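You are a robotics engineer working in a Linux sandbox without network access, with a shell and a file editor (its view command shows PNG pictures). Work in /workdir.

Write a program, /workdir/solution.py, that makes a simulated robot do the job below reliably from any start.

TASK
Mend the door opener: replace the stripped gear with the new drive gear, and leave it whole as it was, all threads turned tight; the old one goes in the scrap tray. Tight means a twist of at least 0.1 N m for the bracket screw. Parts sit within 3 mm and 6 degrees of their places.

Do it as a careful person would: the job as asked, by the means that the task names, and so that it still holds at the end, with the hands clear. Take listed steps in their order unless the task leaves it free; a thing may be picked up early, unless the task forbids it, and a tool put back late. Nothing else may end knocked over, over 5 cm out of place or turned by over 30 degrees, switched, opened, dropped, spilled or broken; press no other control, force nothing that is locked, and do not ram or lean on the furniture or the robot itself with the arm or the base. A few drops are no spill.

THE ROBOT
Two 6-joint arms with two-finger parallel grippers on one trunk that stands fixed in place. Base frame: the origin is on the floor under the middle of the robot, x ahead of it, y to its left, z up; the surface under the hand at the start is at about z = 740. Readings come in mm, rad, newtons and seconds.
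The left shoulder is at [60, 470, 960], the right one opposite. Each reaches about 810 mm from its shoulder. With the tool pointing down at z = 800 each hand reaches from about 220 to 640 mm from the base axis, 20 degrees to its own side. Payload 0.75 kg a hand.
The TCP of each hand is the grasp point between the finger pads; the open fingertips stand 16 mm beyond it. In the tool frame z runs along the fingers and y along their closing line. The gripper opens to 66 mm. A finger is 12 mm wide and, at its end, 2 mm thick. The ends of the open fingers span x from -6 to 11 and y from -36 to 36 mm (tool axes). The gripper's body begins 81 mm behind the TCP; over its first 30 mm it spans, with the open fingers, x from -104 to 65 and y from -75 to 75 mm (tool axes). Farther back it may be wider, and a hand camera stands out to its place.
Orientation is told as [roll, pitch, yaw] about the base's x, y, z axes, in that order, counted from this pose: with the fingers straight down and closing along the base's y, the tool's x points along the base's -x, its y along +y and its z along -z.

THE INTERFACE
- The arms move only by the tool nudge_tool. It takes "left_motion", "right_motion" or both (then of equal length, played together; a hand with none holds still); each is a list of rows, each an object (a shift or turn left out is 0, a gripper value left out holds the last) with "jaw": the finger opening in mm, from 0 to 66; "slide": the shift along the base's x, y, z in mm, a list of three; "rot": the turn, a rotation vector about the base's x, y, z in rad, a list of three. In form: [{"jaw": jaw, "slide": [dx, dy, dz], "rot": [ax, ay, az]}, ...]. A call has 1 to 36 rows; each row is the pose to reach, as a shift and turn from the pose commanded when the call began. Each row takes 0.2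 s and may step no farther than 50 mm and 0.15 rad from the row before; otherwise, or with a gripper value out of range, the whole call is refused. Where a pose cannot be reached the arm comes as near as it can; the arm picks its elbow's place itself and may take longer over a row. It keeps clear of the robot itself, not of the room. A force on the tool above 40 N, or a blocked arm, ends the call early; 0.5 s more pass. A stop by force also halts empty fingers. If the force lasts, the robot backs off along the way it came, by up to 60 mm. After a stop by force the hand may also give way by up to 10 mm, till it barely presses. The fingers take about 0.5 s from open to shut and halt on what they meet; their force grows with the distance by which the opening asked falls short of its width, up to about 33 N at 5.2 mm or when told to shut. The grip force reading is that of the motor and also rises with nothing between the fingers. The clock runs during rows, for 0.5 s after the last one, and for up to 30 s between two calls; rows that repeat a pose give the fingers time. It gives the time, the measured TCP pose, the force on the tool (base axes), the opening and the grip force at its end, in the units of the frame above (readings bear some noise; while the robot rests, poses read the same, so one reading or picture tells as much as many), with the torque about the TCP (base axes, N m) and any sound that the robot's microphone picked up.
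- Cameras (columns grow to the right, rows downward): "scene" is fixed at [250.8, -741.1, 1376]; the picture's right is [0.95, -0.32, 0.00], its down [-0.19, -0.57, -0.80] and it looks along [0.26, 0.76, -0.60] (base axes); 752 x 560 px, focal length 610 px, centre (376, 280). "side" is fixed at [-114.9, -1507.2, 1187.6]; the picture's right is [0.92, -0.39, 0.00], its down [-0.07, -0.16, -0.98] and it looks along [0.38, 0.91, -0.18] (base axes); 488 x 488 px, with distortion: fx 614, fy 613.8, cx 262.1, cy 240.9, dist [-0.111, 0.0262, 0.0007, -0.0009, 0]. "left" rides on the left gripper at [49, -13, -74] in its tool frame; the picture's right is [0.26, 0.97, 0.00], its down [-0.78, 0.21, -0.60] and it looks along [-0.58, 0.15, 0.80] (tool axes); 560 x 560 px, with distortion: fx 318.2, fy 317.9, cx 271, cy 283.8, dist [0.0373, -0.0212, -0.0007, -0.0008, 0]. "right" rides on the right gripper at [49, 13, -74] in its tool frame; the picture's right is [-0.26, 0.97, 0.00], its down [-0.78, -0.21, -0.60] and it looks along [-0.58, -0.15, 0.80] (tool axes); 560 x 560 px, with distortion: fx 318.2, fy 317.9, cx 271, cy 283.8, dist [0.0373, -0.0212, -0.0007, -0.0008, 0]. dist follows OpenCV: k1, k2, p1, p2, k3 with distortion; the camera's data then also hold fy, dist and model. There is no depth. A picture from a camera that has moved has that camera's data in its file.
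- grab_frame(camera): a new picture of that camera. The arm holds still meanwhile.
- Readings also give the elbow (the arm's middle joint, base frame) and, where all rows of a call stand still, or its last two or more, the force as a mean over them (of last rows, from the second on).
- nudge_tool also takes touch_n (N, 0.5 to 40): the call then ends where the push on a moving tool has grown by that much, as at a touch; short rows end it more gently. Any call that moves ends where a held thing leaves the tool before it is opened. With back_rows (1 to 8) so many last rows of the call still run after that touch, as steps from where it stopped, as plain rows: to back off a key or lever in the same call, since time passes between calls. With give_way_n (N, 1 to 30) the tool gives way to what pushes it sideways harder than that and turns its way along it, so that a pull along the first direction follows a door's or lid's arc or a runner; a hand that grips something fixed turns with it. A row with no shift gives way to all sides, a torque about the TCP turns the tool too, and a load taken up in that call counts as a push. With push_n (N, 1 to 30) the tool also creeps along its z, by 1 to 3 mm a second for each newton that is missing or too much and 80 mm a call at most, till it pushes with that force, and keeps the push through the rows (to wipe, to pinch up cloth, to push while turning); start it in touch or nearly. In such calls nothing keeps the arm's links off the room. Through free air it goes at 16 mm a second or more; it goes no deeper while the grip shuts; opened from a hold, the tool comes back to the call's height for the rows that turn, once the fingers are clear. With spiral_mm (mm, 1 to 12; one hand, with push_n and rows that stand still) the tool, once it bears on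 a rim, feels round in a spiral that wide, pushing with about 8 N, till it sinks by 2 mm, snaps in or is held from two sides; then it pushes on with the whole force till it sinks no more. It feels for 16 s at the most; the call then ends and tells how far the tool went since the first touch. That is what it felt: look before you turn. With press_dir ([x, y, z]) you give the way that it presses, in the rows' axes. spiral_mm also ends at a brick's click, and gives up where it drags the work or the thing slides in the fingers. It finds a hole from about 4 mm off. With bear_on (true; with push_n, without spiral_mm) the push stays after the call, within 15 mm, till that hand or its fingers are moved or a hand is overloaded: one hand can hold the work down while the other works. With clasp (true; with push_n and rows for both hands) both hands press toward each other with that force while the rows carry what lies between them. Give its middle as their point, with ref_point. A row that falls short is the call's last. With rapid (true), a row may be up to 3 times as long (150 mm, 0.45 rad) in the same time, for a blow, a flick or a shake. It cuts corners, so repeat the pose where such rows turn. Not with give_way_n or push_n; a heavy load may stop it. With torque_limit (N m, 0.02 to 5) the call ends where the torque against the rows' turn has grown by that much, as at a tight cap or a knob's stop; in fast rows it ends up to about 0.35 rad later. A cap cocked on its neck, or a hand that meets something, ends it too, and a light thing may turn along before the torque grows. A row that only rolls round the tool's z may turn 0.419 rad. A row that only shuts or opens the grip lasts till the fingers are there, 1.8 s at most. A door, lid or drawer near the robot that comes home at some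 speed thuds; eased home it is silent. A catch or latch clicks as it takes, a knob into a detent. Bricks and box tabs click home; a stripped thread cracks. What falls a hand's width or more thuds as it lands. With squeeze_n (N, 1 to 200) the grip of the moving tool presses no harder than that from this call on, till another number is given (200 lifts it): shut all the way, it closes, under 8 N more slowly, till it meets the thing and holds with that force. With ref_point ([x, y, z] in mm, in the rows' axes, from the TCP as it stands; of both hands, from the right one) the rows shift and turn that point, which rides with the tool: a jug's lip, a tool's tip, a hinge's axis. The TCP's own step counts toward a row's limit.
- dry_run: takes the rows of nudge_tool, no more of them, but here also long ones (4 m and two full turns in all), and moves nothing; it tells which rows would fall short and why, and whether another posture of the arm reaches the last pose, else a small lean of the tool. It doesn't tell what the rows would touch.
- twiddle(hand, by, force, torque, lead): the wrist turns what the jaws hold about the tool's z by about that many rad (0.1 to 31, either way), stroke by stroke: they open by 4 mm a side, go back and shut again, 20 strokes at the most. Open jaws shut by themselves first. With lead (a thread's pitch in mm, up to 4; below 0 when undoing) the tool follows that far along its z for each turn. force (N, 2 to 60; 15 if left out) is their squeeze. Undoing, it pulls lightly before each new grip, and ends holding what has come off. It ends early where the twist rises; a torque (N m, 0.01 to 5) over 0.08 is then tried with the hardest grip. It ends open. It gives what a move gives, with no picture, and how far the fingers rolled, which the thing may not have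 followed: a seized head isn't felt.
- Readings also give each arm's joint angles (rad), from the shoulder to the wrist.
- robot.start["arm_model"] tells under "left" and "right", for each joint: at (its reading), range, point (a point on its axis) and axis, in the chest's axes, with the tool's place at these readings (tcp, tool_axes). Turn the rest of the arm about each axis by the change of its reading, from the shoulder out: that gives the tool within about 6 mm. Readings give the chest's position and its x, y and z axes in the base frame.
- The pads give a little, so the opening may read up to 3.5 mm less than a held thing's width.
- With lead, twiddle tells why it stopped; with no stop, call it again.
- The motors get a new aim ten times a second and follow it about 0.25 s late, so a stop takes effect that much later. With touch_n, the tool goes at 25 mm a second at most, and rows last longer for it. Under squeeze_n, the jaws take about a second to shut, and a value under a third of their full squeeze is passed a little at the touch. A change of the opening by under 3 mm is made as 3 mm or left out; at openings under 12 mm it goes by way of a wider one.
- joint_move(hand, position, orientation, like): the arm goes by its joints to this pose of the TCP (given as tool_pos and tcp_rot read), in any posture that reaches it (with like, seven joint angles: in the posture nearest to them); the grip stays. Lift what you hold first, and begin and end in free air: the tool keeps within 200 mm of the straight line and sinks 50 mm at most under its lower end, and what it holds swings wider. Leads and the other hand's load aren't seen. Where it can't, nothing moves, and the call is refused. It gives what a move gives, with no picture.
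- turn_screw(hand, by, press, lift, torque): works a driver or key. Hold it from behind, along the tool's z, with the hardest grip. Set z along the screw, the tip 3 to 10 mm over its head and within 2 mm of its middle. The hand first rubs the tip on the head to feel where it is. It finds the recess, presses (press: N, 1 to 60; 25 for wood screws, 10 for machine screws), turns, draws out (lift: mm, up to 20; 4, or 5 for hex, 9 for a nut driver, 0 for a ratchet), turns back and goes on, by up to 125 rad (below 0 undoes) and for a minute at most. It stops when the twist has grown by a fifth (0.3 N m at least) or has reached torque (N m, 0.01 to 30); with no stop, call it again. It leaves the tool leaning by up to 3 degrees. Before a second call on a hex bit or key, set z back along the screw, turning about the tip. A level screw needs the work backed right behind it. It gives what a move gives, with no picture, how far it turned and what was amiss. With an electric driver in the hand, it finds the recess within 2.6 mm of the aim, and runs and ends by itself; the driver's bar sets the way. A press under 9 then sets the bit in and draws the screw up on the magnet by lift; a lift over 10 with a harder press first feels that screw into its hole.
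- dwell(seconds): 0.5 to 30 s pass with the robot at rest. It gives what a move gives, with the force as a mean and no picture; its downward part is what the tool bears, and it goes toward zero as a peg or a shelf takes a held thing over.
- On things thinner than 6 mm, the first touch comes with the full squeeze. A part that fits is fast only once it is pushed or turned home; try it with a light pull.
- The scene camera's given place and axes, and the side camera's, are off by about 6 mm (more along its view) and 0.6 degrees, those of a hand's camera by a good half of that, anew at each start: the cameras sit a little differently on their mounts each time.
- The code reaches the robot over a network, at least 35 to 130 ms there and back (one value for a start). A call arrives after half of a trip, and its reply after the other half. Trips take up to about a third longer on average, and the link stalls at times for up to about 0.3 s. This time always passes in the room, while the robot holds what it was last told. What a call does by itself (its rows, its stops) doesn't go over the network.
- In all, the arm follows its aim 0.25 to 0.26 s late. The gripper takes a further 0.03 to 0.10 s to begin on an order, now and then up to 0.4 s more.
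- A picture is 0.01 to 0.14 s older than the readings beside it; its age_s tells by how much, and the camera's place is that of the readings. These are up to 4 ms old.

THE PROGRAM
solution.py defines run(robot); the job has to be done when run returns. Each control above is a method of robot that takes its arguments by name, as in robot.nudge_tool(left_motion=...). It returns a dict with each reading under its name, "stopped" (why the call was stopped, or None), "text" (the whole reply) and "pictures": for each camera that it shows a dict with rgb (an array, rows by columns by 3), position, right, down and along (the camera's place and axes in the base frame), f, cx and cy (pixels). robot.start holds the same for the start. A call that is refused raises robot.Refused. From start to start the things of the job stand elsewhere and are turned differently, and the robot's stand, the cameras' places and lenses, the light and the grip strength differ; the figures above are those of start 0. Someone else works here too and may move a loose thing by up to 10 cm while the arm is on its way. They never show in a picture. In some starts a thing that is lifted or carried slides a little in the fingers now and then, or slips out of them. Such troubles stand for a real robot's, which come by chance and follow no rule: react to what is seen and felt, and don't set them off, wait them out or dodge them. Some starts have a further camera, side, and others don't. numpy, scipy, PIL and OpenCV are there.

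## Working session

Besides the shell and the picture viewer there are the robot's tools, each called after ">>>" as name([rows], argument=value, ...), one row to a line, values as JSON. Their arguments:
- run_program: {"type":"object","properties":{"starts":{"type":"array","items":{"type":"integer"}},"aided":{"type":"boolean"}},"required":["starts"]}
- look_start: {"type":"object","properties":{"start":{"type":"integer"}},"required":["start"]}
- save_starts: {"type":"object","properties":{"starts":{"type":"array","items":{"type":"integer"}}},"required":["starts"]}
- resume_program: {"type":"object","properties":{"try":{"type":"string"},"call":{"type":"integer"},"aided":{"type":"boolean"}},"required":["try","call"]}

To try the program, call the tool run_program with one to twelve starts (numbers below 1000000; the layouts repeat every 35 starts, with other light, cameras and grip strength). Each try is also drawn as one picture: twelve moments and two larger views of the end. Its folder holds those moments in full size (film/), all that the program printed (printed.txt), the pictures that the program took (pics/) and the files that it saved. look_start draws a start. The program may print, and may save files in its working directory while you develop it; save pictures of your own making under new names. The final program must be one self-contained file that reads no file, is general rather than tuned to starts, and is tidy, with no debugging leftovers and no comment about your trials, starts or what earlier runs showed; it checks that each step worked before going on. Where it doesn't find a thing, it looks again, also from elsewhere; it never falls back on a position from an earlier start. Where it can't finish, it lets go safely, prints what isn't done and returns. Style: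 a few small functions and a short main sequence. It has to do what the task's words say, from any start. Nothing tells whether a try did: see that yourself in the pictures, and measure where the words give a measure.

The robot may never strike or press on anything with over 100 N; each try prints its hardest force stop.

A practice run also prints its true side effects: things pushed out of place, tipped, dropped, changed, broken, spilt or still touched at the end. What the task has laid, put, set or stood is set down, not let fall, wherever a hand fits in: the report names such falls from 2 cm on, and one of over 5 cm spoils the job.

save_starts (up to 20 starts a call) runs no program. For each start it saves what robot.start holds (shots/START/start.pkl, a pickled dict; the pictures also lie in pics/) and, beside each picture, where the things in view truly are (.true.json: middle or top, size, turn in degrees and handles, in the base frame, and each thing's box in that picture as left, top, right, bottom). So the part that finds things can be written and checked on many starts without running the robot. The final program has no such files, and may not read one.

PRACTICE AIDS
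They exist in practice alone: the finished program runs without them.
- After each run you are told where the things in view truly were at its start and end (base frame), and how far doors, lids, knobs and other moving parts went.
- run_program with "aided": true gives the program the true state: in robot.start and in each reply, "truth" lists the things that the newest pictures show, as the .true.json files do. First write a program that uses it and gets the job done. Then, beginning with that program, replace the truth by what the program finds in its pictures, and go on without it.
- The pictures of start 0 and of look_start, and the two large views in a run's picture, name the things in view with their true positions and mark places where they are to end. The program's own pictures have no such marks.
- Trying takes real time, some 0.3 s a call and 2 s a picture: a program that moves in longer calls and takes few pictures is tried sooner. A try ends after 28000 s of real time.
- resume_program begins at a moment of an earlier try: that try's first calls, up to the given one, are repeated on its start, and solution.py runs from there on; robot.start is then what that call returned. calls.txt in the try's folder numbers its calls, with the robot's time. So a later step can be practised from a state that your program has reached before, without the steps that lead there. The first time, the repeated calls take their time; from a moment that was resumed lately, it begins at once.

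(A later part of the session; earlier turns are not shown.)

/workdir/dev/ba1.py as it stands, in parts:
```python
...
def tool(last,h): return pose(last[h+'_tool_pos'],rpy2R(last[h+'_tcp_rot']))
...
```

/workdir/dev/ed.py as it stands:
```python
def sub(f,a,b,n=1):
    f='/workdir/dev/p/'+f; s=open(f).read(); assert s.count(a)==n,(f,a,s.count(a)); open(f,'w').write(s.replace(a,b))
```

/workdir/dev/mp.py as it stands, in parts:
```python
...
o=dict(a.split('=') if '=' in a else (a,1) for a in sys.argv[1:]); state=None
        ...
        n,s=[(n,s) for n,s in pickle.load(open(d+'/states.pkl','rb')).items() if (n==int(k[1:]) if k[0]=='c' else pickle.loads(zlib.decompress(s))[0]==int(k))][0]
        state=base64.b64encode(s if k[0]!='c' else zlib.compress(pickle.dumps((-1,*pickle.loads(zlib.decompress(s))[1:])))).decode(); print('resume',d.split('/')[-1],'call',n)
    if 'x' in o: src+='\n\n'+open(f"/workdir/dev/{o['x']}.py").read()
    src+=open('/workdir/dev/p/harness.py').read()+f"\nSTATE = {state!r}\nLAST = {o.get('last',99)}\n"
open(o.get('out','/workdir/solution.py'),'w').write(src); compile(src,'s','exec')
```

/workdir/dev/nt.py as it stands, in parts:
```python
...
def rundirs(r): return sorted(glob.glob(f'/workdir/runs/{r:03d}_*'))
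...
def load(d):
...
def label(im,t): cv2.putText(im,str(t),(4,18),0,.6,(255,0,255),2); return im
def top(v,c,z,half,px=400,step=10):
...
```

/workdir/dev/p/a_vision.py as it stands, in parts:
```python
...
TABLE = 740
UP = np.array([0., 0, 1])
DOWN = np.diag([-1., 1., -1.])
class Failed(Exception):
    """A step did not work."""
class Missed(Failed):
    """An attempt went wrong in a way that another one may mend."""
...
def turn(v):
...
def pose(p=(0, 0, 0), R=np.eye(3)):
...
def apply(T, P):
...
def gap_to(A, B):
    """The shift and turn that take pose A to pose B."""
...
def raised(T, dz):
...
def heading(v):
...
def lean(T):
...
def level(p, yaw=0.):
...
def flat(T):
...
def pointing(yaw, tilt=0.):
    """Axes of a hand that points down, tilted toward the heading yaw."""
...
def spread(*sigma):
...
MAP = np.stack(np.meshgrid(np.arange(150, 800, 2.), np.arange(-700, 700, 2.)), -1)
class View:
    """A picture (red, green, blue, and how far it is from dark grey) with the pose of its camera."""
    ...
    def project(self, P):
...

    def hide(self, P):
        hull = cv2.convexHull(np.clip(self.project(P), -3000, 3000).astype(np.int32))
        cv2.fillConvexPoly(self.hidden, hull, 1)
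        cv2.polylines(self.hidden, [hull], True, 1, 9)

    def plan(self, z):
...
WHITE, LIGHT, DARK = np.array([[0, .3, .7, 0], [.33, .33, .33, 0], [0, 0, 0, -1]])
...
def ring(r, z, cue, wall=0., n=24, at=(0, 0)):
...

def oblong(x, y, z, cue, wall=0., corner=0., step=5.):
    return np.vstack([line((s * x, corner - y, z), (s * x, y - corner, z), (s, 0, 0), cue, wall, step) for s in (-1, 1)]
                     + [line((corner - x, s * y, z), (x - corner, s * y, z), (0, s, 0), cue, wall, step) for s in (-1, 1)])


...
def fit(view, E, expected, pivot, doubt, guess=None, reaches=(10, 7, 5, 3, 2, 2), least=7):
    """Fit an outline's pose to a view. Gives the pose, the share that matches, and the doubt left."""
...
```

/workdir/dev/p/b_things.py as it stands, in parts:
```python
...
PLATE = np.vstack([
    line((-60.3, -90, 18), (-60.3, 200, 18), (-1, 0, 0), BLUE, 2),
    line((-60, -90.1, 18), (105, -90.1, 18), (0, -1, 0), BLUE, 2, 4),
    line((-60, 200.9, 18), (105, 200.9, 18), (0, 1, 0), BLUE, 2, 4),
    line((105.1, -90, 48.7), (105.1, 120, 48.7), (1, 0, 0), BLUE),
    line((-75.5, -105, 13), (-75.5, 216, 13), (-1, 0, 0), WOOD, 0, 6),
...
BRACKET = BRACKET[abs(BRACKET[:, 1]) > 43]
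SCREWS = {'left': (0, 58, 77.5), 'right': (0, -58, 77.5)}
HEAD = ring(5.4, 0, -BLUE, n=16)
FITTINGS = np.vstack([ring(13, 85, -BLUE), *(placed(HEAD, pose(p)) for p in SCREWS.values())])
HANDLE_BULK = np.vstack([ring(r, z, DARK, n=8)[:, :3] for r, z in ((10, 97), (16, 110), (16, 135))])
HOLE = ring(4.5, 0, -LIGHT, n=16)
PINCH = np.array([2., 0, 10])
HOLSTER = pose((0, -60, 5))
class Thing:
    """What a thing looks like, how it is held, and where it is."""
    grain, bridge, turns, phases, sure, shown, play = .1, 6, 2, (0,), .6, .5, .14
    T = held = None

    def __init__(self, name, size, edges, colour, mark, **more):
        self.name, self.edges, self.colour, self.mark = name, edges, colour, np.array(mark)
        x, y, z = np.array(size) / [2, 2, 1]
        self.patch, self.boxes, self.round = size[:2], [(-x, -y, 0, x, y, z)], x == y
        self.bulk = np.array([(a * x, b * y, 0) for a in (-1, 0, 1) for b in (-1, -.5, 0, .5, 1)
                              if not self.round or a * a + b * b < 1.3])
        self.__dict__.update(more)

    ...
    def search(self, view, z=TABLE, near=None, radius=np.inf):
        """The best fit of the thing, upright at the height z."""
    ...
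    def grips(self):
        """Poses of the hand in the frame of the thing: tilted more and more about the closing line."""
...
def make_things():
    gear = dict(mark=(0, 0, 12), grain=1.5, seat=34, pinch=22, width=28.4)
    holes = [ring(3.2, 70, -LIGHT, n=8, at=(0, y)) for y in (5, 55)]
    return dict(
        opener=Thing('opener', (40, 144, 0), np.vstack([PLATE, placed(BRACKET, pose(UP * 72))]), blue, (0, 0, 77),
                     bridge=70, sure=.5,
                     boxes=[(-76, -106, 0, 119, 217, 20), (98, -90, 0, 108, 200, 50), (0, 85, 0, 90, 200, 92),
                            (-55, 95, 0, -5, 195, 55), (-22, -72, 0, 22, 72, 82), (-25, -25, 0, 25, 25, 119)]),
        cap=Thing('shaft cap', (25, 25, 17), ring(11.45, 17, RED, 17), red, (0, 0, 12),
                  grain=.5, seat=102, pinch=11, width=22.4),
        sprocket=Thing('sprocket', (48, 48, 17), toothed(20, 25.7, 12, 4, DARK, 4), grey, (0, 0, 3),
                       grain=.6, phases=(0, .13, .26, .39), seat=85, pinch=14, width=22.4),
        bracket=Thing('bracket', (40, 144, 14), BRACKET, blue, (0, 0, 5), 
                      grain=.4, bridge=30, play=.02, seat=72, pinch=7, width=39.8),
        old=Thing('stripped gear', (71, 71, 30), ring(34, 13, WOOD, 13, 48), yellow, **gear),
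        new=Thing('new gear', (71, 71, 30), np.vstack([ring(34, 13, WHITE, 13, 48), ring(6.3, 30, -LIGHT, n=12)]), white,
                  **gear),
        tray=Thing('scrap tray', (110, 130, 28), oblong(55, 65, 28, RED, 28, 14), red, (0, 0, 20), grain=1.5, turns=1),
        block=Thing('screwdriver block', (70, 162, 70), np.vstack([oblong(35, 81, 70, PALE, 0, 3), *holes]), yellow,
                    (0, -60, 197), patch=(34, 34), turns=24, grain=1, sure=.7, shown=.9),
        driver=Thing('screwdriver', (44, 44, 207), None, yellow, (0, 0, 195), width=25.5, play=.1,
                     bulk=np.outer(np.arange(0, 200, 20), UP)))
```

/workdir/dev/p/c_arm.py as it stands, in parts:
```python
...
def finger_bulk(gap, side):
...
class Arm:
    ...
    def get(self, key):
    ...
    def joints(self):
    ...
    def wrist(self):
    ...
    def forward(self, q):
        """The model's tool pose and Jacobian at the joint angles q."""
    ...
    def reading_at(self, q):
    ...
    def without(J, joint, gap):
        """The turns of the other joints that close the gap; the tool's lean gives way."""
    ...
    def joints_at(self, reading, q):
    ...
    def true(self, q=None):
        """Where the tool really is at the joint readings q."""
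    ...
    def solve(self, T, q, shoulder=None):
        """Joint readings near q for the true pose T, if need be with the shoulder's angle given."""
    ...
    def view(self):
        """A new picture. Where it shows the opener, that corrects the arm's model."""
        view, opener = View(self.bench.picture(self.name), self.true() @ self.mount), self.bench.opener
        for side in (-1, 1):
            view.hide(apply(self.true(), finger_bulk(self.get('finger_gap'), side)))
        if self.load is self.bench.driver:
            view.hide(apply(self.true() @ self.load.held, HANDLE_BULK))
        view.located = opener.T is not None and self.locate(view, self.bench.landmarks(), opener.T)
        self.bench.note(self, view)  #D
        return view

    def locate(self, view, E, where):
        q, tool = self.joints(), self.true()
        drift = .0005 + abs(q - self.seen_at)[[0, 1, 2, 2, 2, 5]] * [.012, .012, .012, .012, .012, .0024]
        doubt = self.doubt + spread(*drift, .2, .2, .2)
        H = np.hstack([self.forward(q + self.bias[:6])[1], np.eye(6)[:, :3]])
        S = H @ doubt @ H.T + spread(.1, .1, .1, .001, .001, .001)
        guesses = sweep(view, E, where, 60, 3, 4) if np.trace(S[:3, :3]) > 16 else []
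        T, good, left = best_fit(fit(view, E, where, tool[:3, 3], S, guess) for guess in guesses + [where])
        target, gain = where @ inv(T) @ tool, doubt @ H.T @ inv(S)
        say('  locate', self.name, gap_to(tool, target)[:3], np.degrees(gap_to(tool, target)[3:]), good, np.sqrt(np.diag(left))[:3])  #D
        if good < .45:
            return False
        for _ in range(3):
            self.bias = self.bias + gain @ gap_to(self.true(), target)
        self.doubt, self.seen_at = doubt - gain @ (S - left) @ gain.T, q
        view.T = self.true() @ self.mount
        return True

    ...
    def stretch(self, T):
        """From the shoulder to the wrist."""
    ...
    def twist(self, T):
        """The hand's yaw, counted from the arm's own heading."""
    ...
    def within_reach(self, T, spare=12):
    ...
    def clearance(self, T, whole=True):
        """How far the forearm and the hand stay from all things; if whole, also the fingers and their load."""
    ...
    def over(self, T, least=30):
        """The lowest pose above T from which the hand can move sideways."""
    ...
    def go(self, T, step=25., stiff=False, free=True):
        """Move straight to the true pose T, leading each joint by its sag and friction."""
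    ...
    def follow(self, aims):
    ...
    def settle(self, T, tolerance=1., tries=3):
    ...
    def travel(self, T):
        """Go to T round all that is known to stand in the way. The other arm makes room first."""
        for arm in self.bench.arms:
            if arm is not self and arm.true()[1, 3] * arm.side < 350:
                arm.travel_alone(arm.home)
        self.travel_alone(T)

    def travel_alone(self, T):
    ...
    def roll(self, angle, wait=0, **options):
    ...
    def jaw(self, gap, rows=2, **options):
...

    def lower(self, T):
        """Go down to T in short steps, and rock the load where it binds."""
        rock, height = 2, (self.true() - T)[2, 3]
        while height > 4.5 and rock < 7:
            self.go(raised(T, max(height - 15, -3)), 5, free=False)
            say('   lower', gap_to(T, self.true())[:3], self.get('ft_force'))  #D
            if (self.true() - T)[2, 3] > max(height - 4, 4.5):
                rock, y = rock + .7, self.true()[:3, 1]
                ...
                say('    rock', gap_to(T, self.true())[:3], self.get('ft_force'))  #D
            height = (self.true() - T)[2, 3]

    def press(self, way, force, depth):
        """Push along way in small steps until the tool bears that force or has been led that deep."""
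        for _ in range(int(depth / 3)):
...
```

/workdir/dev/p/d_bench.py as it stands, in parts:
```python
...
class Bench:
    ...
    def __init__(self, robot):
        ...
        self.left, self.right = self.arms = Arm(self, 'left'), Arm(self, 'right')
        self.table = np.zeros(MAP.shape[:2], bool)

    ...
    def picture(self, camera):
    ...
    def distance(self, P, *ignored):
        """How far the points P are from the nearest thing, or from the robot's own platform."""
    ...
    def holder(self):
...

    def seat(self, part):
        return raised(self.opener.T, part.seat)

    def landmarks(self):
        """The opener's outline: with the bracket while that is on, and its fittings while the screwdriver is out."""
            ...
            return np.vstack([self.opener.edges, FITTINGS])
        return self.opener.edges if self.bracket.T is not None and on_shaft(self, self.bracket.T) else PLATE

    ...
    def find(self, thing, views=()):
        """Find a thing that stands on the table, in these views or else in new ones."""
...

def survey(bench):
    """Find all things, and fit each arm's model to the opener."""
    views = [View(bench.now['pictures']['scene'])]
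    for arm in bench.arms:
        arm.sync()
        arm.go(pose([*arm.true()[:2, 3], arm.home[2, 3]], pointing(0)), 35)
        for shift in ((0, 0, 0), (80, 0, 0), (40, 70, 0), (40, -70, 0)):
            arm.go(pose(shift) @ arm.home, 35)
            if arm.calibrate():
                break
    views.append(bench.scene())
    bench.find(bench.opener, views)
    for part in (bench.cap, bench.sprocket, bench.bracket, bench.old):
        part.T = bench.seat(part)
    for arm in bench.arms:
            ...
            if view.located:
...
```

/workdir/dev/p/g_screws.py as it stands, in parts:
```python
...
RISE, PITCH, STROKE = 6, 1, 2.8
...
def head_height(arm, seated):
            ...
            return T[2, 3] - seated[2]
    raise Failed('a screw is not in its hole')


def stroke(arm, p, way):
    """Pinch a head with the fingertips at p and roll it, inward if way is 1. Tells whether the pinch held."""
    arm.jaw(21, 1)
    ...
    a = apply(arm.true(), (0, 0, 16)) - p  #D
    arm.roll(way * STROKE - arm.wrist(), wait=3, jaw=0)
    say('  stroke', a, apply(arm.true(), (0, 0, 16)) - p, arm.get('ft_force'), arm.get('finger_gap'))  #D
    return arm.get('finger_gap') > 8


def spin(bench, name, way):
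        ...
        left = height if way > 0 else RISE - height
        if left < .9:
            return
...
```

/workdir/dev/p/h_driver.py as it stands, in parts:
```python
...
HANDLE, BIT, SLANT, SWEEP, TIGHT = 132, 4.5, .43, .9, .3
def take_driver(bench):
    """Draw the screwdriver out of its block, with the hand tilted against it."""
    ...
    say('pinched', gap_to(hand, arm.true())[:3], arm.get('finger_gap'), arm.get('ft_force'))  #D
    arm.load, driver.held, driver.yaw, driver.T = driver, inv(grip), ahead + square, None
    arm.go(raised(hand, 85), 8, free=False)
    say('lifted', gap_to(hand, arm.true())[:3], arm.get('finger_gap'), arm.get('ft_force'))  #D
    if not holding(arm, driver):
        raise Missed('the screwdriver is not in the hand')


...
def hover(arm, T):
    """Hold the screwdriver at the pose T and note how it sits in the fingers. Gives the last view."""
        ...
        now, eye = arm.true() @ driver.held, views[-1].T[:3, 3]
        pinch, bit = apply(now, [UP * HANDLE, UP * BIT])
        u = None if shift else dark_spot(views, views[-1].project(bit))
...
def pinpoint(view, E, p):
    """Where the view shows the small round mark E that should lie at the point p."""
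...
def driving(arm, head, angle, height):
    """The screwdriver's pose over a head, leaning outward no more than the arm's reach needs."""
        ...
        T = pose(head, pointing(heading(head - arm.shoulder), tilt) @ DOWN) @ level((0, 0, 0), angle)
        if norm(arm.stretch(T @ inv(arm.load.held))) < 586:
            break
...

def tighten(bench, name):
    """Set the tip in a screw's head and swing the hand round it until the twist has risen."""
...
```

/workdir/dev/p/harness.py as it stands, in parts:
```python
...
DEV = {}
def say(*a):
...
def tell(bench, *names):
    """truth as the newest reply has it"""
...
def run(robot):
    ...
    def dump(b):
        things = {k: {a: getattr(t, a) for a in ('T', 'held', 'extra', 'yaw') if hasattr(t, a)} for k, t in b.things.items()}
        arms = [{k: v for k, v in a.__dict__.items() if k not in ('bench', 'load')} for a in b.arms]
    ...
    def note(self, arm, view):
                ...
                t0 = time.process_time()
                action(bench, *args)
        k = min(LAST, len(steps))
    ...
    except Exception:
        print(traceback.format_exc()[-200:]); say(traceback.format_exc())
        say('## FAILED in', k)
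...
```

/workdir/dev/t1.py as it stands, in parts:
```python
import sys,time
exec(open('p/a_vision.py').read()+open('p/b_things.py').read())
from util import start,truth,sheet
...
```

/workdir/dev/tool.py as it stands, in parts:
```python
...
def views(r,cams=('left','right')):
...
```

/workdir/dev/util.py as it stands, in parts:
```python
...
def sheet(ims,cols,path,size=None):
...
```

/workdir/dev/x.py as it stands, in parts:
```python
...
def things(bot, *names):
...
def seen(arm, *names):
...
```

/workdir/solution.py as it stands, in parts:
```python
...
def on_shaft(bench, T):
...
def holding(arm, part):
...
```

```bash
cd /workdir/dev; cat > t8.py <<'E'
from nt import *
import collections
S=collections.defaultdict(list); ims=[]; th=make_things()
for d in rundirs(50)+rundirs(42):
    for v in load(d):
        O=v.things['opener'][0]
        if v.cam=='scene' or O is None or norm((v.tool-O)[:2,3])>40 or v.tool[2,3]>930: continue
        if any(T is None and h is not None for T,h in v.things.values()): continue
        on={k:(T is not None and norm((T-O)[:2,3])<8) for k,(T,h) in v.things.items()}
        order=['cap','sprocket','bracket']
        for k in ('cap','sprocket','bracket','old','new'):
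            above=order[:order.index(k)] if k in order else order
            if any(on[a] for a in above): continue
            T0=raised(O,th[k].seat); T,good=th[k].fit(v,T0,(2,2,3),(.01,.01),(5,3,2,2))
            S[k,bool(on[k])].append(round(good,2))
        if not on['bracket'] and len(ims)<12 and v.n%2:
            ims+= [label(top(v,apply(O,(0,y,0)),O[2,3]+72,12,200,4),v.n) for y in (-58,58)]
for k in sorted(S): print(k,np.sort(S[k]))
sheet(ims,6,'a.png')
E
python3 t8.py
```

```text
('bracket', False) [0.   0.01 0.01 0.03 0.03 0.03 0.04 0.04 0.05 0.05 0.06 0.06 0.06 0.06 0.06 0.07 0.07 0.08 0.35]
('bracket', True) [0.79 0.86 0.88 0.93 0.93 0.93 0.93 0.94 0.94 0.94 0.96 0.96 0.96 0.97 0.97 0.97]
('cap', False) [0.   0.   0.   0.   0.   0.   0.   0.   0.   0.   0.   0.   0.   0.   0.   0.   0.   0.   0.   0.04 0.04 0.04 0.04 0.04 0.04 0.04 0.04 0.04 0.04 0.04 0.04 0.04 0.04 0.04 0.04 0.04 0.04 0.04 0.08 0.09 0.09 0.09 0.13
 0.13 0.13]
('cap', True) [0.96 1.   1.   1.   1.   1.   1.   1.   1.   1.  ]
('new', False) [0.18 0.2  0.24 0.26 0.28 0.29 0.3  0.35 0.4  0.4 ]
('new', True) [0.6  0.6  0.61 0.62 0.63 0.63 0.72 0.73 0.73]
('old', False) [0.61 0.75 0.79 0.79 0.83 0.83 0.94 0.96 0.96]
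('old', True) [0.58 0.77 0.77 0.83 0.87 0.87 0.89 0.89 0.9  0.94]
('sprocket', False) [0.13 0.13 0.13 0.14 0.15 0.15 0.15 0.16 0.16 0.17 0.17 0.17 0.17 0.17 0.18 0.18 0.18 0.18 0.19 0.19 0.19 0.2  0.2  0.2  0.2  0.2  0.21 0.21 0.21 0.21 0.21 0.22 0.23 0.24 0.29]
('sprocket', True) [0.66 0.76 0.81 0.82 0.85 0.85 0.87 0.89 0.9  0.9 ]
```

View /workdir/dev/a.png

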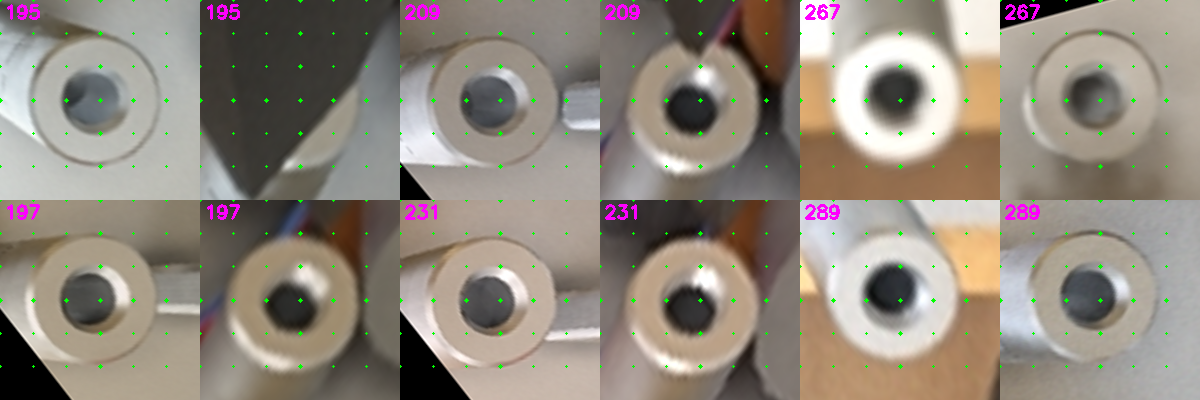

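```bash
cd /workdir/dev; cp -r p p_050; cat > p/e_move.py <<'E'
# ---------------------------------------------------------------- choosing a grip and a place

def stance(arm, part, grip, T, any_yaw):
    """The cost of holding a part at T with this grip, and the part's pose at the best yaw."""
    bench, best = arm.bench, (np.inf, T)
    ahead = heading(T[:3, 3] - arm.shoulder) - heading(-grip[:, 0])
    lift = TABLE + 130 - T[2, 3] if bench.on_shaft(T) else 40
    for option in [level(T[:3, 3], ahead + yaw) for yaw in sorted(np.arange(-5, 6) * .35, key=abs)] if any_yaw else [T]:
        hand = option @ grip
        cost = 50 * lean(hand) + 4 * arm.twist(hand) ** 2 + .3 * max(norm(arm.stretch(hand)) - 565, 0)
        if cost < best[0] and abs(arm.twist(hand)) < 2.3 and norm(arm.stretch(raised(hand, lift))) < arm.REACH:
            room = min(arm.room(hand, False), arm.room(raised(hand, lift), False))
            if not bench.on_shaft(T) and not part.round:
                room = min(room, bench.distance(apply(option, part.bulk - UP * 15), part, bench.sprocket).min() - 8)
            best = min(best, (cost + 2 * max(15 - room, 0) + 6 * max(3 - room, 0), option), key=first)
    return best


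def holds(bench, part, goal=None):
    """Ways to hold a part where it is, or at a goal: the cost, the arm, the grip and the part's pose."""
    if goal is None and part.T is None:
        return [(0, bench.holder(), part.grip, None)]
    pairs = [(bench.holder(), part.grip)] if part.T is None else itertools.product(bench.arms, part.grips())
    T, any_yaw = (part.T, part.round) if goal is None else (goal, part.round or not bench.on_shaft(goal))
    return [(cost, arm, grip, P) for arm, grip in pairs for cost, P in [stance(arm, part, grip, T, any_yaw)]]


def free_spot(bench, part, *trips):
    """The cost and pose of the best bare place for the part.

    Each further trip to that place names a part, its height there, and the holds at the trip's other end.
    """
    inside = 2 * cv2.distanceTransform(bench.table.astype(np.uint8), cv2.DIST_L2, 3)[::6, ::6].ravel()
    P = np.c_[MAP[::6, ::6].reshape(-1, 2), np.full(len(inside), TABLE)]
    P = P[(inside > 42) & (bench.distance(P, part) > part.patch[0] / 2 + 20)]
    trips = [(thing, z, sorted(ways, key=first)) for thing, z, ways in [(part, 0, holds(bench, part)), *trips]]
    best = 1e5, None
    for p in sorted(P, key=lambda p: norm(p - bench.opener.T[:3, 3])):
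        away = p - bench.opener.T[:3, 3]
        cost = norm(away) / 12 + max(away[0], 0) / 6 + sum(ways[0][0] for _, _, ways in trips)
        for thing, z, ways in trips:
            extra = np.inf
            for there, arm, grip, _ in ways:
                if there < ways[0][0] + min(extra, best[0] - cost, 30):
                    extra = min(extra, there - ways[0][0] + stance(arm, thing, grip, level(p + UP * z), True)[0])
            cost += min(extra, 1e6)
        best = min(best, (cost, level(p)), key=first)
    say('free spot', part.name, best[0], None if best[1] is None else best[1][:3, 3])  #D
    return best


def choose(bench, part, goal):
    """The arm, the grip and the part's two poses for one trip to the goal, or to a stop on the way."""
    def cheapest(goal):
        return min(((a[0] + b[0], *a[1:], b[3]) for a, b in zip(holds(bench, part), holds(bench, part, goal))), key=first)

    cost, *way = cheapest(goal)
    if part.T is None and (cost > 90 or part.misses % 3 == 0):
        cost, *way = cheapest(bare_place(bench, part))
    elif part.T is not None and cost > 50:
        relay, stop = free_spot(bench, part, (part, 0, holds(bench, part, goal)))
        if relay < cost - 10 and norm((stop - part.T)[:3, 3]) > 30:
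            cost, *way = cheapest(stop)
    say('choose', part.name, way[0].name, 'cost', cost, 'tilt', np.degrees(lean(way[1])), *[f'{T[:3, 3].round()} {way[0].twist(T @ way[1]):.2f} {way[0].clearance(T @ way[1], False):.0f}' for T in way[2:] if T is not None])  #D
    if cost == np.inf:
        raise Failed(f'the {part.name} is out of reach')
    return way


def bare_place(bench, part, *riders):
    """A place on the table for a part, where the riders can later be laid on it."""
    _, place = free_spot(bench, part, *((rider, part.height, holds(bench, rider)) for rider in riders))
    if place is None:
        raise Failed(f'there is no room for the {part.name}')
    return place
E
cat > p/f_carry.py <<'E'
# ---------------------------------------------------------------- moving a part

SHAFT_TOP = 114.5
SHIFTS = [(0, 0, 0), (0, 0, 0), (1.5, 0, 0), (-1.5, 0, 0), (0, 1.5, 0), (0, -1.5, 0)]


def spot(arm, part):
    """Look for the part close to where it should be, and note its place. Tells whether it was seen."""
    view, bench = arm.view(), arm.bench
    if bench.on_shaft(part.T):
        T, good = part.fit(view, part.T, (2, 2, 3), (.01, .01), (5, 3, 2, 2))
        say('spot on shaft', part.name, gap_to(part.T, T)[:3], np.degrees(gap_to(part.T, T)[3:]), good); tell(bench, part.name)  #D
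        return view.located and good > .45 and norm(gap_to(part.T, T)[:3]) < 4
    T, good = part.search(view, part.T[2, 3], part.T, 130)
    say('spot', part.name, gap_to(part.T, T)[:3], np.degrees(gap_to(part.T, T)[3:]), good); tell(bench, part.name)  #D
    if good > part.sure:
        part.T = flat(T)
    return good > part.sure


def confirm(arm, thing):
    """Make sure that a thing is still about where it was. If not, find it and start over."""
    was = thing.T
    if not spot(arm, thing):
        if not arm.bench.on_shaft(was):
            arm.bench.find(thing)
        raise Missed(f'the {thing.name} is not where it was')
    if norm((thing.T - was)[:2, 3]) > 20:
        raise Missed(f'the {thing.name} has moved')


def take(arm, part, grip, start):
    """Pinch the part and lift it clear."""
    arm.jaw(min(part.width + 24, 64), 1)
    arm.travel(arm.over(start @ grip, 40))
    confirm(arm, part)
    start = level(part.T[:3, 3], heading((start if part.round else part.T)[:, 0]))
    arm.settle(arm.over(start @ grip), 2)
    arm.go(raised(start @ grip, 2), 8)
    arm.settle(start @ grip, 1.3)
    arm.jaw(0, 3, squeeze_n=200)
    say('pinched', part.name, gap_to(start @ grip, arm.true())[:3], arm.get('finger_gap'), arm.get('ft_force'))  #D
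    arm.load, part.grip, part.held, part.places, part.T = part, grip, inv(arm.true()) @ start, [start], None
    part.held[1, 3] = 0
    for _ in range(3):
        if arm.holds() and arm.clearance(arm.true()) < 6 or arm.true()[2, 3] < (start @ grip)[2, 3] + 15:
            arm.go(raised(arm.over(start @ grip), 4), 6, free=False)
    arm.check_grip()


def in_hand(arm, part):
    """Note how the part sits in the fingers now."""
    view, tool = arm.view(), arm.true()
    axes = turn(UP * heading(np.cross(tool[:3, 1], UP)))
    T, good = part.fit(view, tool @ part.held, (3, .7, 3), (.01, .07), axes=axes, height=part.pinch)
    say('in hand', part.name, gap_to(part.held, inv(tool) @ T)[:3], np.degrees(gap_to(part.held, inv(tool) @ T)[3:]), good, 'at', T[:3, 3], arm.get('finger_gap')); tell(arm.bench, part.name)  #D
    if good > .45:
        part.held = inv(tool) @ T
    arm.check_grip()


def peek(arm, goal, base):
    """Look past the load at the thing that it is to go on. Gives the goal as seen from there."""
    above, was = raised(arm.over(goal @ arm.load.grip), 15), base.T
    arm.travel(max((above @ pose((0, y, 0)) for y in (-55, 55)), key=lambda T: min(arm.room(T), 15) - T[0, 3] / 100))
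    if base is not arm.bench.opener:
        confirm(arm, base)
    elif not arm.view().located:
        raise Missed('the opener is not in view')
    return pose((base.T - was)[:3, 3]) @ goal


def put(arm, part, goal):
    """Bring the held part over the goal, lower it until it rests, and let go."""
    bench, hand = arm.bench, goal @ part.grip
    arm.travel(arm.over(hand))
    part.places.insert(0, goal)
    in_hand(arm, part)
    hand = pose(goal[:3, 3] - (hand @ part.held)[:3, 3]) @ hand
    arm.settle(arm.over(hand), 2)
    if bench.on_shaft(goal):
        arm.land(part.held[:3, 3], apply(bench.opener.T, UP * SHAFT_TOP) + SHIFTS[part.misses % 6], 5, 7)
    arm.lower(hand)
    arm.press(-UP, 7, 15)
    say('pressed', gap_to(hand, arm.true())[:3], arm.get('ft_force'))  #D
    if arm.true()[2, 3] > hand[2, 3] + 9:
        arm.go(arm.over(hand), 8, free=False)
        raise Missed(f'the {part.name} does not go down')
    part.T = goal
    arm.jaw(min(part.width + 20, 64))
    arm.load = None
    arm.go(arm.over(arm.true(), 40), 12, free=False)
    confirm(arm, part)


def move(bench, part, goal, base=None):
    """Move a part to the goal, which may lie on another thing, in one trip or more."""
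    for _ in range(3):
        arm, grip, start, end = choose(bench, part, goal)
        if start is not None:
            take(arm, part, grip, start)
        arrives = norm((end - goal)[:3, 3]) < 1
        put(arm, part, peek(arm, end, base) if arrives and base else end)
        if arrives:
            return
    raise Failed(f'the {part.name} could not be moved')


def recover(bench):
    """After a miss: see where a lost load has gone, and fit the working arm to the opener afresh."""
    arm = bench.working
    part = arm.load
    if part:
        part.misses += 1
    if part and not arm.holds():
        arm.load = None
        arm.go(raised(arm.true(), 25), free=False)
        arm.jaw(64)
        for part.T in part.places:
            arm.travel(arm.over(part.T @ part.grip, 40))
            if part is bench.driver or spot(arm, part):
                break
        else:
            bench.find(part)
    if bench.opener.T is not None and norm(arm.stretch(level(bench.opener.T[:3, 3], 0) @ pose(R=DOWN))) < 700:
        orient(bench, arm)
E
python3 - <<'E'
from ed import sub
sub('b_things.py',"SCREWS = {","POSTS = np.vstack([ring(3, 71, -LIGHT, n=12, at=(0, y)) for y in (-58, 58)])\nSCREWS = {")
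sub('b_things.py',"HANDLE_BULK = np.vstack([ring(r, z, DARK, n=8)[:, :3] for r, z in ((10, 97), (16, 110), (16, 135))])\n","")
sub('b_things.py',"    T = held = None\n","    T, held, misses = None, None, 0\n")
sub('b_things.py',"        self.patch, self.boxes, self.round = size[:2], [(-x, -y, 0, x, y, z)], x == y\n",
"""        self.patch, self.height, self.boxes, self.round = size[:2], z, [(-x, -y, 0, x, y, z)], x == y
        self.hull = turned((x, 0), (x, z / 2), (x / 2, z)) if self.round else list(itertools.product((-x, x), (-y, y), (0, z)))
""")
sub('b_things.py',"width=25.5, play=.1,","width=24, play=.1,")
sub('b_things.py',"bulk=np.outer(np.arange(0, 200, 20), UP)))","bulk=np.outer(np.arange(0, 200, 20), UP), hull=turned((10, 97), (16, 110), (16, 135))))")
sub('a_vision.py',"def oblong(","""def turned(*profile):
    \"\"\"Points on a round body, from pairs of radius and height.\"\"\"
    return np.vstack([ring(r, z, LIGHT, n=12)[:, :3] for r, z in profile])


def oblong(""")
sub('a_vision.py','''    def hide(self, P):
        hull = cv2.convexHull(np.clip(self.project(P), -3000, 3000).astype(np.int32))
        cv2.fillConvexPoly(self.hidden, hull, 1)
        cv2.polylines(self.hidden, [hull], True, 1, 9)
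''','''    def without(self, P):
        """This view with all that lies behind the points P left out."""
        view, hull = copy.copy(self), cv2.convexHull(np.clip(self.project(P), -3000, 3000).astype(np.int32))
        view.hidden = cv2.polylines(cv2.fillConvexPoly(self.hidden.copy(), hull, 1), [hull], True, 1, 9)
        return view
''')
sub('c_arm.py','''            view.hide(apply(self.true(), finger_bulk(self.get('finger_gap'), side)))
        if self.load is self.bench.driver:
            view.hide(apply(self.true() @ self.load.held, HANDLE_BULK))
        view.located = opener.T is not None and self.locate(view, self.bench.landmarks(), opener.T)
''','''            view = view.without(apply(self.true(), finger_bulk(self.get('finger_gap'), side)))
        clear = view.without(apply(self.true() @ self.load.held, self.load.hull)) if self.load else view
        view.located = opener.T is not None and self.locate(clear, self.bench.landmarks(), opener.T)
        view.T = self.true() @ self.mount
''')
sub('c_arm.py',"        view.T = self.true() @ self.mount\n        return True","        return True")
sub('c_arm.py',"        self.travel_alone(T)\n","        self.bench.working = self\n        self.travel_alone(T)\n")
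sub('c_arm.py','''    def lower(self, T):''','''    def holds(self):
        return abs(self.get('finger_gap') - self.load.width) < 3.2

    def check_grip(self):
        if not self.holds():
            raise Missed(f'the {self.load.name} is not in the hand')

    def land(self, point, goal, clear, depth):
        """Sink by the shoulder alone while the wrist steers a point of the hand over the goal.

        The point stays clear above the goal until it is centred; then it is led to that depth below it.
        """
        for left in range(20, -1, -1):
            q, tool, step = self.joints(), self.true(), np.zeros(6)
            J, miss = self.forward(q + self.bias[:6])[1][:, [1, 3, 4]], goal - apply(tool, point)
            say('    land', -miss)  #D
            centred = not left or norm(miss[:2]) < .5 and -miss[2] < clear + 1.5
            miss[2] = miss[2] - depth if centred else np.clip(miss[2] + clear, -4, 0)
            step[[1, 3, 4]] = np.linalg.solve(J[:3] + np.cross(J[3:].T, tool[:3, :3] @ point).T, miss)
            aim = self.joints_at(self.aim, q)
            self.follow([self.reading_at(aim + step * share) for share in ((.25, .5, .75, 1) if centred else (1,))])
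            self.check_grip()
            if centred:
                say('    landed', apply(self.true(), point) - goal, self.get('ft_force'), 20 - left)  #D
                return

    def lower(self, T):''')
sub('c_arm.py',"        while height > 4.5 and rock < 7:","        while height > 4.5 and rock < 6 and self.holds():")
sub('c_arm.py',"            height = (self.true() - T)[2, 3]\n\n","            height = (self.true() - T)[2, 3]\n        self.check_grip()\n\n")
sub('d_bench.py',"on_shaft(self, self.bracket.T) else PLATE","self.on_shaft(self.bracket.T) else np.vstack([PLATE, POSTS])")
sub('d_bench.py',"    def seat(self, part):",'''    def on_shaft(self, T):
        return norm((T - self.opener.T)[:2, 3]) < 8 and T[2, 3] > TABLE + 25

    def seat(self, part):''')
sub('d_bench.py',"        self.table = np.zeros(MAP.shape[:2], bool)","        self.working, self.table = self.right, np.zeros(MAP.shape[:2], bool)")
sub('d_bench.py','''    for arm in bench.arms:
        for shift in ((-50, 0, 290), (-90, 40, 290), (-30, -40, 290), (-70, 0, 290)):
            T = pose(apply(bench.opener.T, shift) + [0, 30 * arm.side, 0], pointing(0))
            arm.travel(arm.within_reach(T))
            view = arm.view()
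            if view.located:
                views.insert(0, view)
                break
        else:
            raise Failed(f'the {arm.name} hand does not see the opener')
''','''    for arm in bench.arms:
        views.insert(0, orient(bench, arm))
''')
sub('d_bench.py','''def survey(bench):''','''def orient(bench, arm):
    """Fit an arm's model to the opener from high above it. Gives that view."""
    arm.doubt = arm.doubt + spread(*[.005] * 6, 2, 2, 2)
    for shift in ((-50, 0, 290), (-90, 40, 290), (-30, -40, 290), (-70, 0, 290)):
        arm.travel(arm.within_reach(pose(apply(bench.opener.T, shift) + [0, 30 * arm.side, 0], pointing(0))))
        view = arm.view()
        if view.located:
            return view
    raise Failed(f'the {arm.name} hand does not see the opener')


def survey(bench):''')
sub('g_screws.py','''def stroke(arm, p, way):
    """Pinch a head with the fingertips at p and roll it, inward if way is 1. Tells whether the pinch held."""''','''def stroke(arm, p, way):
    """Pinch a head with the fingertips at p and roll it, inward if way is 1. Tells whether it turned freely."""''')
sub('g_screws.py',"    arm.roll(way * STROKE - arm.wrist(), wait=3, jaw=0)\n","    free = arm.roll(way * STROKE - arm.wrist(), wait=3, jaw=0, **{'torque_limit': .06} if way > 0 else {})\n")
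sub('g_screws.py',"    return arm.get('finger_gap') > 8\n","""    if arm.get('finger_gap') < 8:
        arm.go(raised(arm.true(), 12), free=False)
    return free and arm.get('finger_gap') > 8
""")
sub('g_screws.py',"if left < .9:","if left < 1.2:")
sub('g_screws.py',"raise Failed('a screw is not","raise Missed('a screw is not")
sub('h_driver.py',"""    arm.load, driver.held, driver.yaw, driver.T = driver, inv(grip), ahead + square, None
""","""    driver.grip, driver.held = grip, inv(raised(grip, (arm.true() - hand)[2, 3]))
    arm.load, driver.places, driver.T = driver, [driver.T], None
""")
sub('h_driver.py',"""    if not holding(arm, driver):
        raise Missed('the screwdriver is not in the hand')
""","    arm.check_grip()\n")
sub('h_driver.py',"pinch, bit = apply(now, [UP * HANDLE, UP * BIT])","pinch, bit = apply(arm.true(), (2, 0, 0)), apply(now, UP * BIT)")
sub('h_driver.py',"norm(arm.stretch(T @ inv(arm.load.held))) < 586","norm(arm.stretch(T @ inv(arm.load.held))) < 592")
s=open('p/h_driver.py').read()
a=s.index('def tighten('); s=s[:a]+'''def drive(arm, head):
    """Swing the hand round the tip that bears on a head. Tells whether the screw came tight."""
    driver, twists, trim = arm.load, [0], np.zeros(3)
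    for angle in np.linspace(SWEEP, -SWEEP, 17):
        T = driving(arm, head + trim, angle, -10)
        arm.go(T @ inv(driver.held), free=False)
        arm.check_grip()
        trim[:2] += .4 * (head - (arm.true() @ driver.held)[:3, 3])[:2]
        twists.append(arm.get('moment') @ T[:3, 2])
        v = View(arm.bench.picture(arm.name), arm.true() @ arm.mount); arm.bench.note(arm, v)  #D
        say('  sweep', angle, (arm.true() @ driver.held)[:3, 3] - head, arm.get('ft_force') @ T[:3, :3], twists[-1], [t['yaw'] for t in DEV.get('truth', []) if t['name'] == 'bracket screw' and abs(t['centre'][1] - head[1]) < 30])  #D
        tight = min(twists[-2:]) > TIGHT or twists[-1] > 1.5 * TIGHT
        if tight:
            break
    arm.go(driving(arm, head, angle + .08, 20) @ inv(driver.held), 6, free=False)
    return tight


def tighten(bench, name):
    """Tighten a screw with the screwdriver."""
    if not bench.holder():
        take_driver(bench)
    arm, driver, place = bench.holder(), bench.driver, apply(bench.opener.T, SCREWS[name])
    for shift in SHIFTS:
        view = hover(arm, driving(arm, apply(bench.opener.T, SCREWS['right']), SWEEP, 22))
        if name != 'right':
            arm.travel(driving(arm, place, SWEEP, 22) @ inv(driver.held))
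            view = arm.view()
        head = pinpoint(view, HEAD, place) + shift
        say('lean', lean(driving(arm, head, SWEEP, 0)), lean(driving(arm, head, 0, 0)))  #D
        arm.go(driving(arm, head, SWEEP, 14) @ inv(driver.held))
        arm.land(driver.held[:3, 3], head, 4.5, 4)
        if drive(arm, head):
            return
    raise Failed(f'the {name} screw does not come tight')


def return_driver(bench):
    """Stand the screwdriver in its hole again."""
    arm, block, driver = bench.holder(), bench.block, bench.driver
    if not arm:
        return
    yaw = heading(driver.places[0][:, 0])
    view = hover(arm, level(apply(block.T @ HOLSTER, UP * 95), yaw))
    T, good = block.fit(view, block.T, (5, 5, 2), (.01, .01))
    say('block', gap_to(block.T, T)[:3], good)  #D
    block.T = flat(T) if good > .45 else block.T
    hole = pinpoint(view, HOLE, apply(block.T @ HOLSTER, UP * 65))
    hand = level(hole - UP * 65, yaw) @ inv(driver.held)
    arm.go(raised(hand, 82))
    arm.land(driver.held[:3, 3], hole + SHIFTS[driver.misses % 6], 6, 8)
    arm.lower(hand)
    arm.press(-UP, 5, 9)
    say('stood', gap_to(hand, arm.true())[:3], arm.get('ft_force'))  #D
    if arm.true()[2, 3] > hand[2, 3] + 15:
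        arm.go(raised(hand, 90), 8, free=False)
        raise Missed('the screwdriver does not go into its block')
    arm.jaw(60)
    arm.load, driver.T = None, hand @ driver.held
    arm.go(raised(arm.true(), 115), 15, free=False)
'''
open('p/h_driver.py','w').write(s)
open('p/y_main.py','w').write('''# ---------------------------------------------------------------- the job

def park(bench, part, *riders):
    move(bench, part, bare_place(bench, part, *riders))


def lay_on(bench, part, base, height):
    move(bench, part, raised(base.T, height), base)


def refit(bench, part):
    lay_on(bench, part, bench.opener, part.seat)


def go_home(bench):
    for arm in bench.arms:
        arm.travel_alone(arm.home)


def attempt(bench, action, *arguments):
    """Do one step, and start it over after a miss."""
    for tries_left in range(6, -1, -1):
        try:
            if tries_left < 6:
                recover(bench)
            return action(bench, *arguments)
        except (Missed, bench.robot.Refused) as trouble:
            say('MISSED', trouble)  #D
            if not tries_left:
                raise Failed(trouble) from trouble


def plan(bench):
    return [('find the things', survey),
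            ('take off the cap', park, bench.cap),
            ('take off the sprocket', park, bench.sprocket, bench.bracket),
            ('undo the left screw', spin, 'left', -1),
            ('undo the right screw', spin, 'right', -1),
            ('take off the bracket', lay_on, bench.bracket, bench.sprocket, bench.sprocket.height),
            ('put the stripped gear in the tray', lay_on, bench.old, bench.tray, 4),
            ('fit the new gear', refit, bench.new),
            ('put the bracket back', refit, bench.bracket),
            ('run in the right screw', spin, 'right', 1),
            ('run in the left screw', spin, 'left', 1),
            ('tighten the right screw', tighten, 'right'),
            ('tighten the left screw', tighten, 'left'),
            ('put the screwdriver back', return_driver),
            ('put the sprocket back', refit, bench.sprocket),
            ('put the cap back', refit, bench.cap),
            ('clear the hands', go_home)]
''')
sub('harness.py',"('T', 'held', 'extra', 'yaw')","('T', 'held', 'grip', 'places', 'misses')")
sub('harness.py',"                action(bench, *args)","                attempt(bench, action, *args)")
sub('harness.py',"print(traceback.format_exc()[-200:]);","print(traceback.format_exc().splitlines()[-1]);")
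E
python3 mp.py && python3 -m pyflakes ../solution.py 2>/dev/null | head; python3 mp.py from=50:15:12 last=14
```

```text
resume 050_start15 call 393
```

```bash
cd /workdir/dev; python3 - <<'E'
from ed import sub
sub('e_move.py',"    if part.T is None and (cost > 90 or part.misses % 3 == 0):","    if part.round and part.T is None and (cost > 90 or part.misses % 3 == 0):")
sub('e_move.py',"    elif part.T is not None and cost > 50:","    elif part.round and part.T is not None and cost > 50:")
sub('f_carry.py'," and norm(arm.stretch(level(bench.opener.T[:3, 3], 0) @ pose(R=DOWN))) < 700:",":")
s=open('mp.py').read()
s=s.replace("state=base64.b64encode(s if k[0]!='c' else zlib.compress(pickle.dumps((-1,*pickle.loads(zlib.decompress(s))[1:])))).decode()","state=base64.b64encode(s if k[0]!='c' and 'step' not in o else zlib.compress(pickle.dumps((int(o.get('step',-1)),*pickle.loads(zlib.decompress(s))[1:])))).decode()")
open('mp.py','w').write(s)
E
cat > sw.py <<'E'
"""sw.py run : short account of the driver work"""
import sys,glob,re
for d in sorted(glob.glob(f'/workdir/runs/{int(sys.argv[1]):03d}_*')):
    print('==',d[-12:]); row=[]; on=False
    for l in open(d+'/say.txt'):
        if 'tighten' in l: on=True
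        if '## 14' in l: on=False
        if not on: continue
        w=l.split()
        if len(w)<3: continue
        if w[2]=='sweep':
            m=re.findall(r'\[([^\]]*)\]',l); p=[float(x) for x in m[0].split()]; f=float(m[1].split()[2]); t=l.split(']')[2].split('[')[0].strip()
            row.append((p,f,t,m[2] if len(m)>2 else '')); continue
        if row:
            print('     xy',' '.join('%.1f'%((p[0]**2+p[1]**2)**.5) for p,*_ in row)); print('     z ',' '.join('%.1f'%p[2] for p,*_ in row)); print('     f ',' '.join('%.0f'%r[1] for r in row)); print('     t ',' '.join(r[2][1:] if r[2][0]=='0' else r[2] for r in row),'|',row[0][3],row[-1][3]); row=[]
        if w[2] in ('##','tip','landed','lean','MISSED','STOPPED','pinched','stood','pinpoint','block') or 'v' in sys.argv and w[2]=='land': print(l.rstrip()[:120])
E
python3 mp.py from=50:15:12 step=11 last=14
```

```text
resume 050_start15 call 393
```

>>> resume_program(try="050_start15", call=393, aided=true)

```text
start 15: the program ran to its end; ended at 891 s after 143 calls; force stops 0; side effects: none; picture: runs/051_start15/film.png
truly, at the start (base frame, mm): new drive gear middle [464.0, 322.0, 755.0], turned -63.0 degrees; bearing bracket middle [400.0, 60.0, 818.0], turned -90.0 degrees; chain sprocket middle [400.0, 60.0, 833.0], turned -90.0 degrees; bracket screw middle [400.0, 118.0, 811.0], turned -90.0 degrees; bracket screw middle [400.0, 2.0, 811.0], turned -90.0 degrees; shaft cap middle [400.0, 60.0, 851.0], turned -90.0 degrees; stripped gear middle [400.0, 60.0, 789.0], turned -90.0 degrees; scrap tray inside top [529.0, -180.0, 744.0], turned 1.0 degrees; cross screwdriver middle [404.0, -317.0, 848.0], turned -94.0 degrees; screw block middle [386.0, -256.0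, 775.0], turned -76.0 degrees; scrap tray middle [529.0, -180.0, 754.0], turned -89.0 degrees; leaflet middle [742.0, -42.0, 873.0], turned -87.0 degrees
truly, at the end (base frame, mm): new drive gear middle [400.0, 60.0, 789.0], turned -96.0 degrees; bearing bracket middle [400.0, 59.0, 818.0], turned -90.0 degrees; chain sprocket middle [273.0, 177.0, 748.0], turned -93.0 degrees; bracket screw middle [400.0, 118.0, 811.0], turned -143.0 degrees; bracket screw middle [400.0, 2.0, 811.0], turned -159.0 degrees; shaft cap middle [286.0, 56.0, 748.0], turned -101.0 degrees; stripped gear middle [534.0, -180.0, 759.0], turned -96.0 degrees; scrap tray inside top [529.0, -180.0, 744.0], turned 1.0 degrees; cross screwdriver middle [398.0, -320.0, 848.0], turned -27.0 degrees; screw block middle [385.0, -256.0, 775.0], turned -76.0 degrees; scrap tray middle [529.0, -180.0, 754.0], turned -89.0 degrees
 536   891 ## end 14 cpu 4.35
```

```bash
cd /workdir/dev; python3 sw.py 51 v
```

```text
== /051_start15
 393   731 ## 11 tighten the right screw
 397   739 block [-4.68  0.46 -1.65] 0.88
 400   747 pinched [ 0.94  0.49 -1.44] 22.8 [ 0.7 -0.5  1.5]
 409   759 tip [ 56.65   0.34 118.57] [398.9    4.01 836.71]
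 409   759 pinpoint [-0.33  0.64  0.  ] 1.00
 409   759 lean 0.00 0.00
 410   760     land [ 1.06  0.52 12.04]
 411   761     land [ 1.3   0.95 11.93]
 412   762     land [ 1.5   1.03 11.83]
 413   763     land [-0.73  0.4  11.09]
 414   764     land [-0.32  0.11 10.9 ]
 415   764     land [-0.74 -0.5   9.2 ]
 416   765     land [1.47 0.96 7.62]
 417   766     land [0.89 0.16 4.33]
 418   767     land [ 0.31 -1.16  1.5 ]
 419   768     land [ 0.21 -1.16  1.4 ]
 420   768     land [-0.51 -0.96  1.09]
 421   769     land [-0.07 -0.07  0.18]
 422   771     landed [-0.45  0.57 -0.58] [-6.2 -6.8  1. ] 11
     xy 1.7 1.6 1.7 1.4 1.5 0.3 0.2 0.3 0.2 0.3 0.5 0.5 1.0 0.7 0.8 0.8 0.7
     z  -0.6 -0.5 -0.7 -0.5 -0.5 -0.6 -0.6 -0.6 -0.7 -0.5 -0.4 -1.2 -1.4 -1.4 -1.4 -1.4 -1.5
     f  7 6 4 2 2 0 6 9 7 6 5 6 3 3 6 5 5
     t  .06 .03 .06 .07 .05 -0.06 .04 .01 .02 .02 -0.01 -0.02 .07 .18 .26 .31 .37 | -141.0 -159.0
 457   803 ## 12 tighten the left screw
 461   809 tip [ 56.17   0.93 118.79] [400.23   0.67 837.26]
 465   814 pinpoint [-0.28  0.76  0.  ] 0.92
 465   814 lean 0.20 0.10
 466   816     land [-0.36 -1.32 14.47]
 467   816     land [ 0.26 -0.36 14.78]
 468   817     land [ 1.5   1.51 15.77]
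 469   818     land [-0.73 -0.18 12.16]
 470   819     land [-1.57 -0.45  7.77]
 471   820     land [0.5  1.19 6.45]
 472   820     land [ 0.09 -0.54  2.77]
 473   821     land [ 0.09 -0.54  2.77]
 474   822     land [ 0.32 -0.46  2.82]
 475   823     land [1.41 1.24 3.23]
 476   824     land [-0.36 -0.47  0.92]
 477   825     land [-0.38 -0.51  0.82]
 478   825     land [-0.76 -0.17  0.82]
 479   826     land [-1.01 -0.23  0.68]
 480   827     land [-1.03  0.11  2.8 ]
 481   828     land [ 0.38  0.92 -0.31]
 482   829     land [ 0.01 -0.02 -0.28]
 483   830     landed [0.39 0.63 1.62] [ 0.4 -1.4  0.8] 16
     xy 1.1 2.4 2.7 0.8 0.8 0.5 0.3 0.5 0.4 1.8 0.5 0.5 0.4 1.2 2.0
     z  -0.8 -0.6 -0.5 -0.8 -0.6 -0.8 -0.7 -0.9 -1.0 -1.5 -1.6 -1.4 -1.4 -1.2 -1.0
     f  2 12 6 4 5 5 4 8 4 4 5 7 4 8 9
     t  .08 .10 .02 -0.05 .01 .01 .01 .00 -0.02 .03 .11 .14 .24 .30 .38 | -115.0 -142.0
 514   860 ## 13 put the screwdriver back
 520   868 tip [ 55.12   1.39 119.26] [ 400.89 -312.58  839.79]
 520   868 block [-1.3  -0.39 -0.11] 0.33
 520   868 pinpoint [0. 0. 0.] 0.00
 521   870     land [ 1.12  1.6  17.6 ]
 522   870     land [ 0.15 -0.69 13.52]
 523   871     land [-1.14 -0.37 10.06]
 524   872     land [-0.2   1.02  5.32]
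 525   873     land [-0.3   0.92  5.03]
 526   874     land [-0.61 -0.19  4.25]
 527   874     land [-0.91 -0.43  3.85]
 528   875     land [-0.08  0.12  3.93]
 529   877     landed [ 0.11 -0.89 -6.44] [-0.3  0.4  2.5] 7
 534   886 stood [-0.01  0.28 -0.21] [-1.9 -0.5  6.9]
 536   891 ## end 14 cpu 4.35
```

```bash
cd /workdir/dev; python3 v2.py 51:15:397 51:15:518 51:15:520 50:11:492
```

```text
(no output)
```

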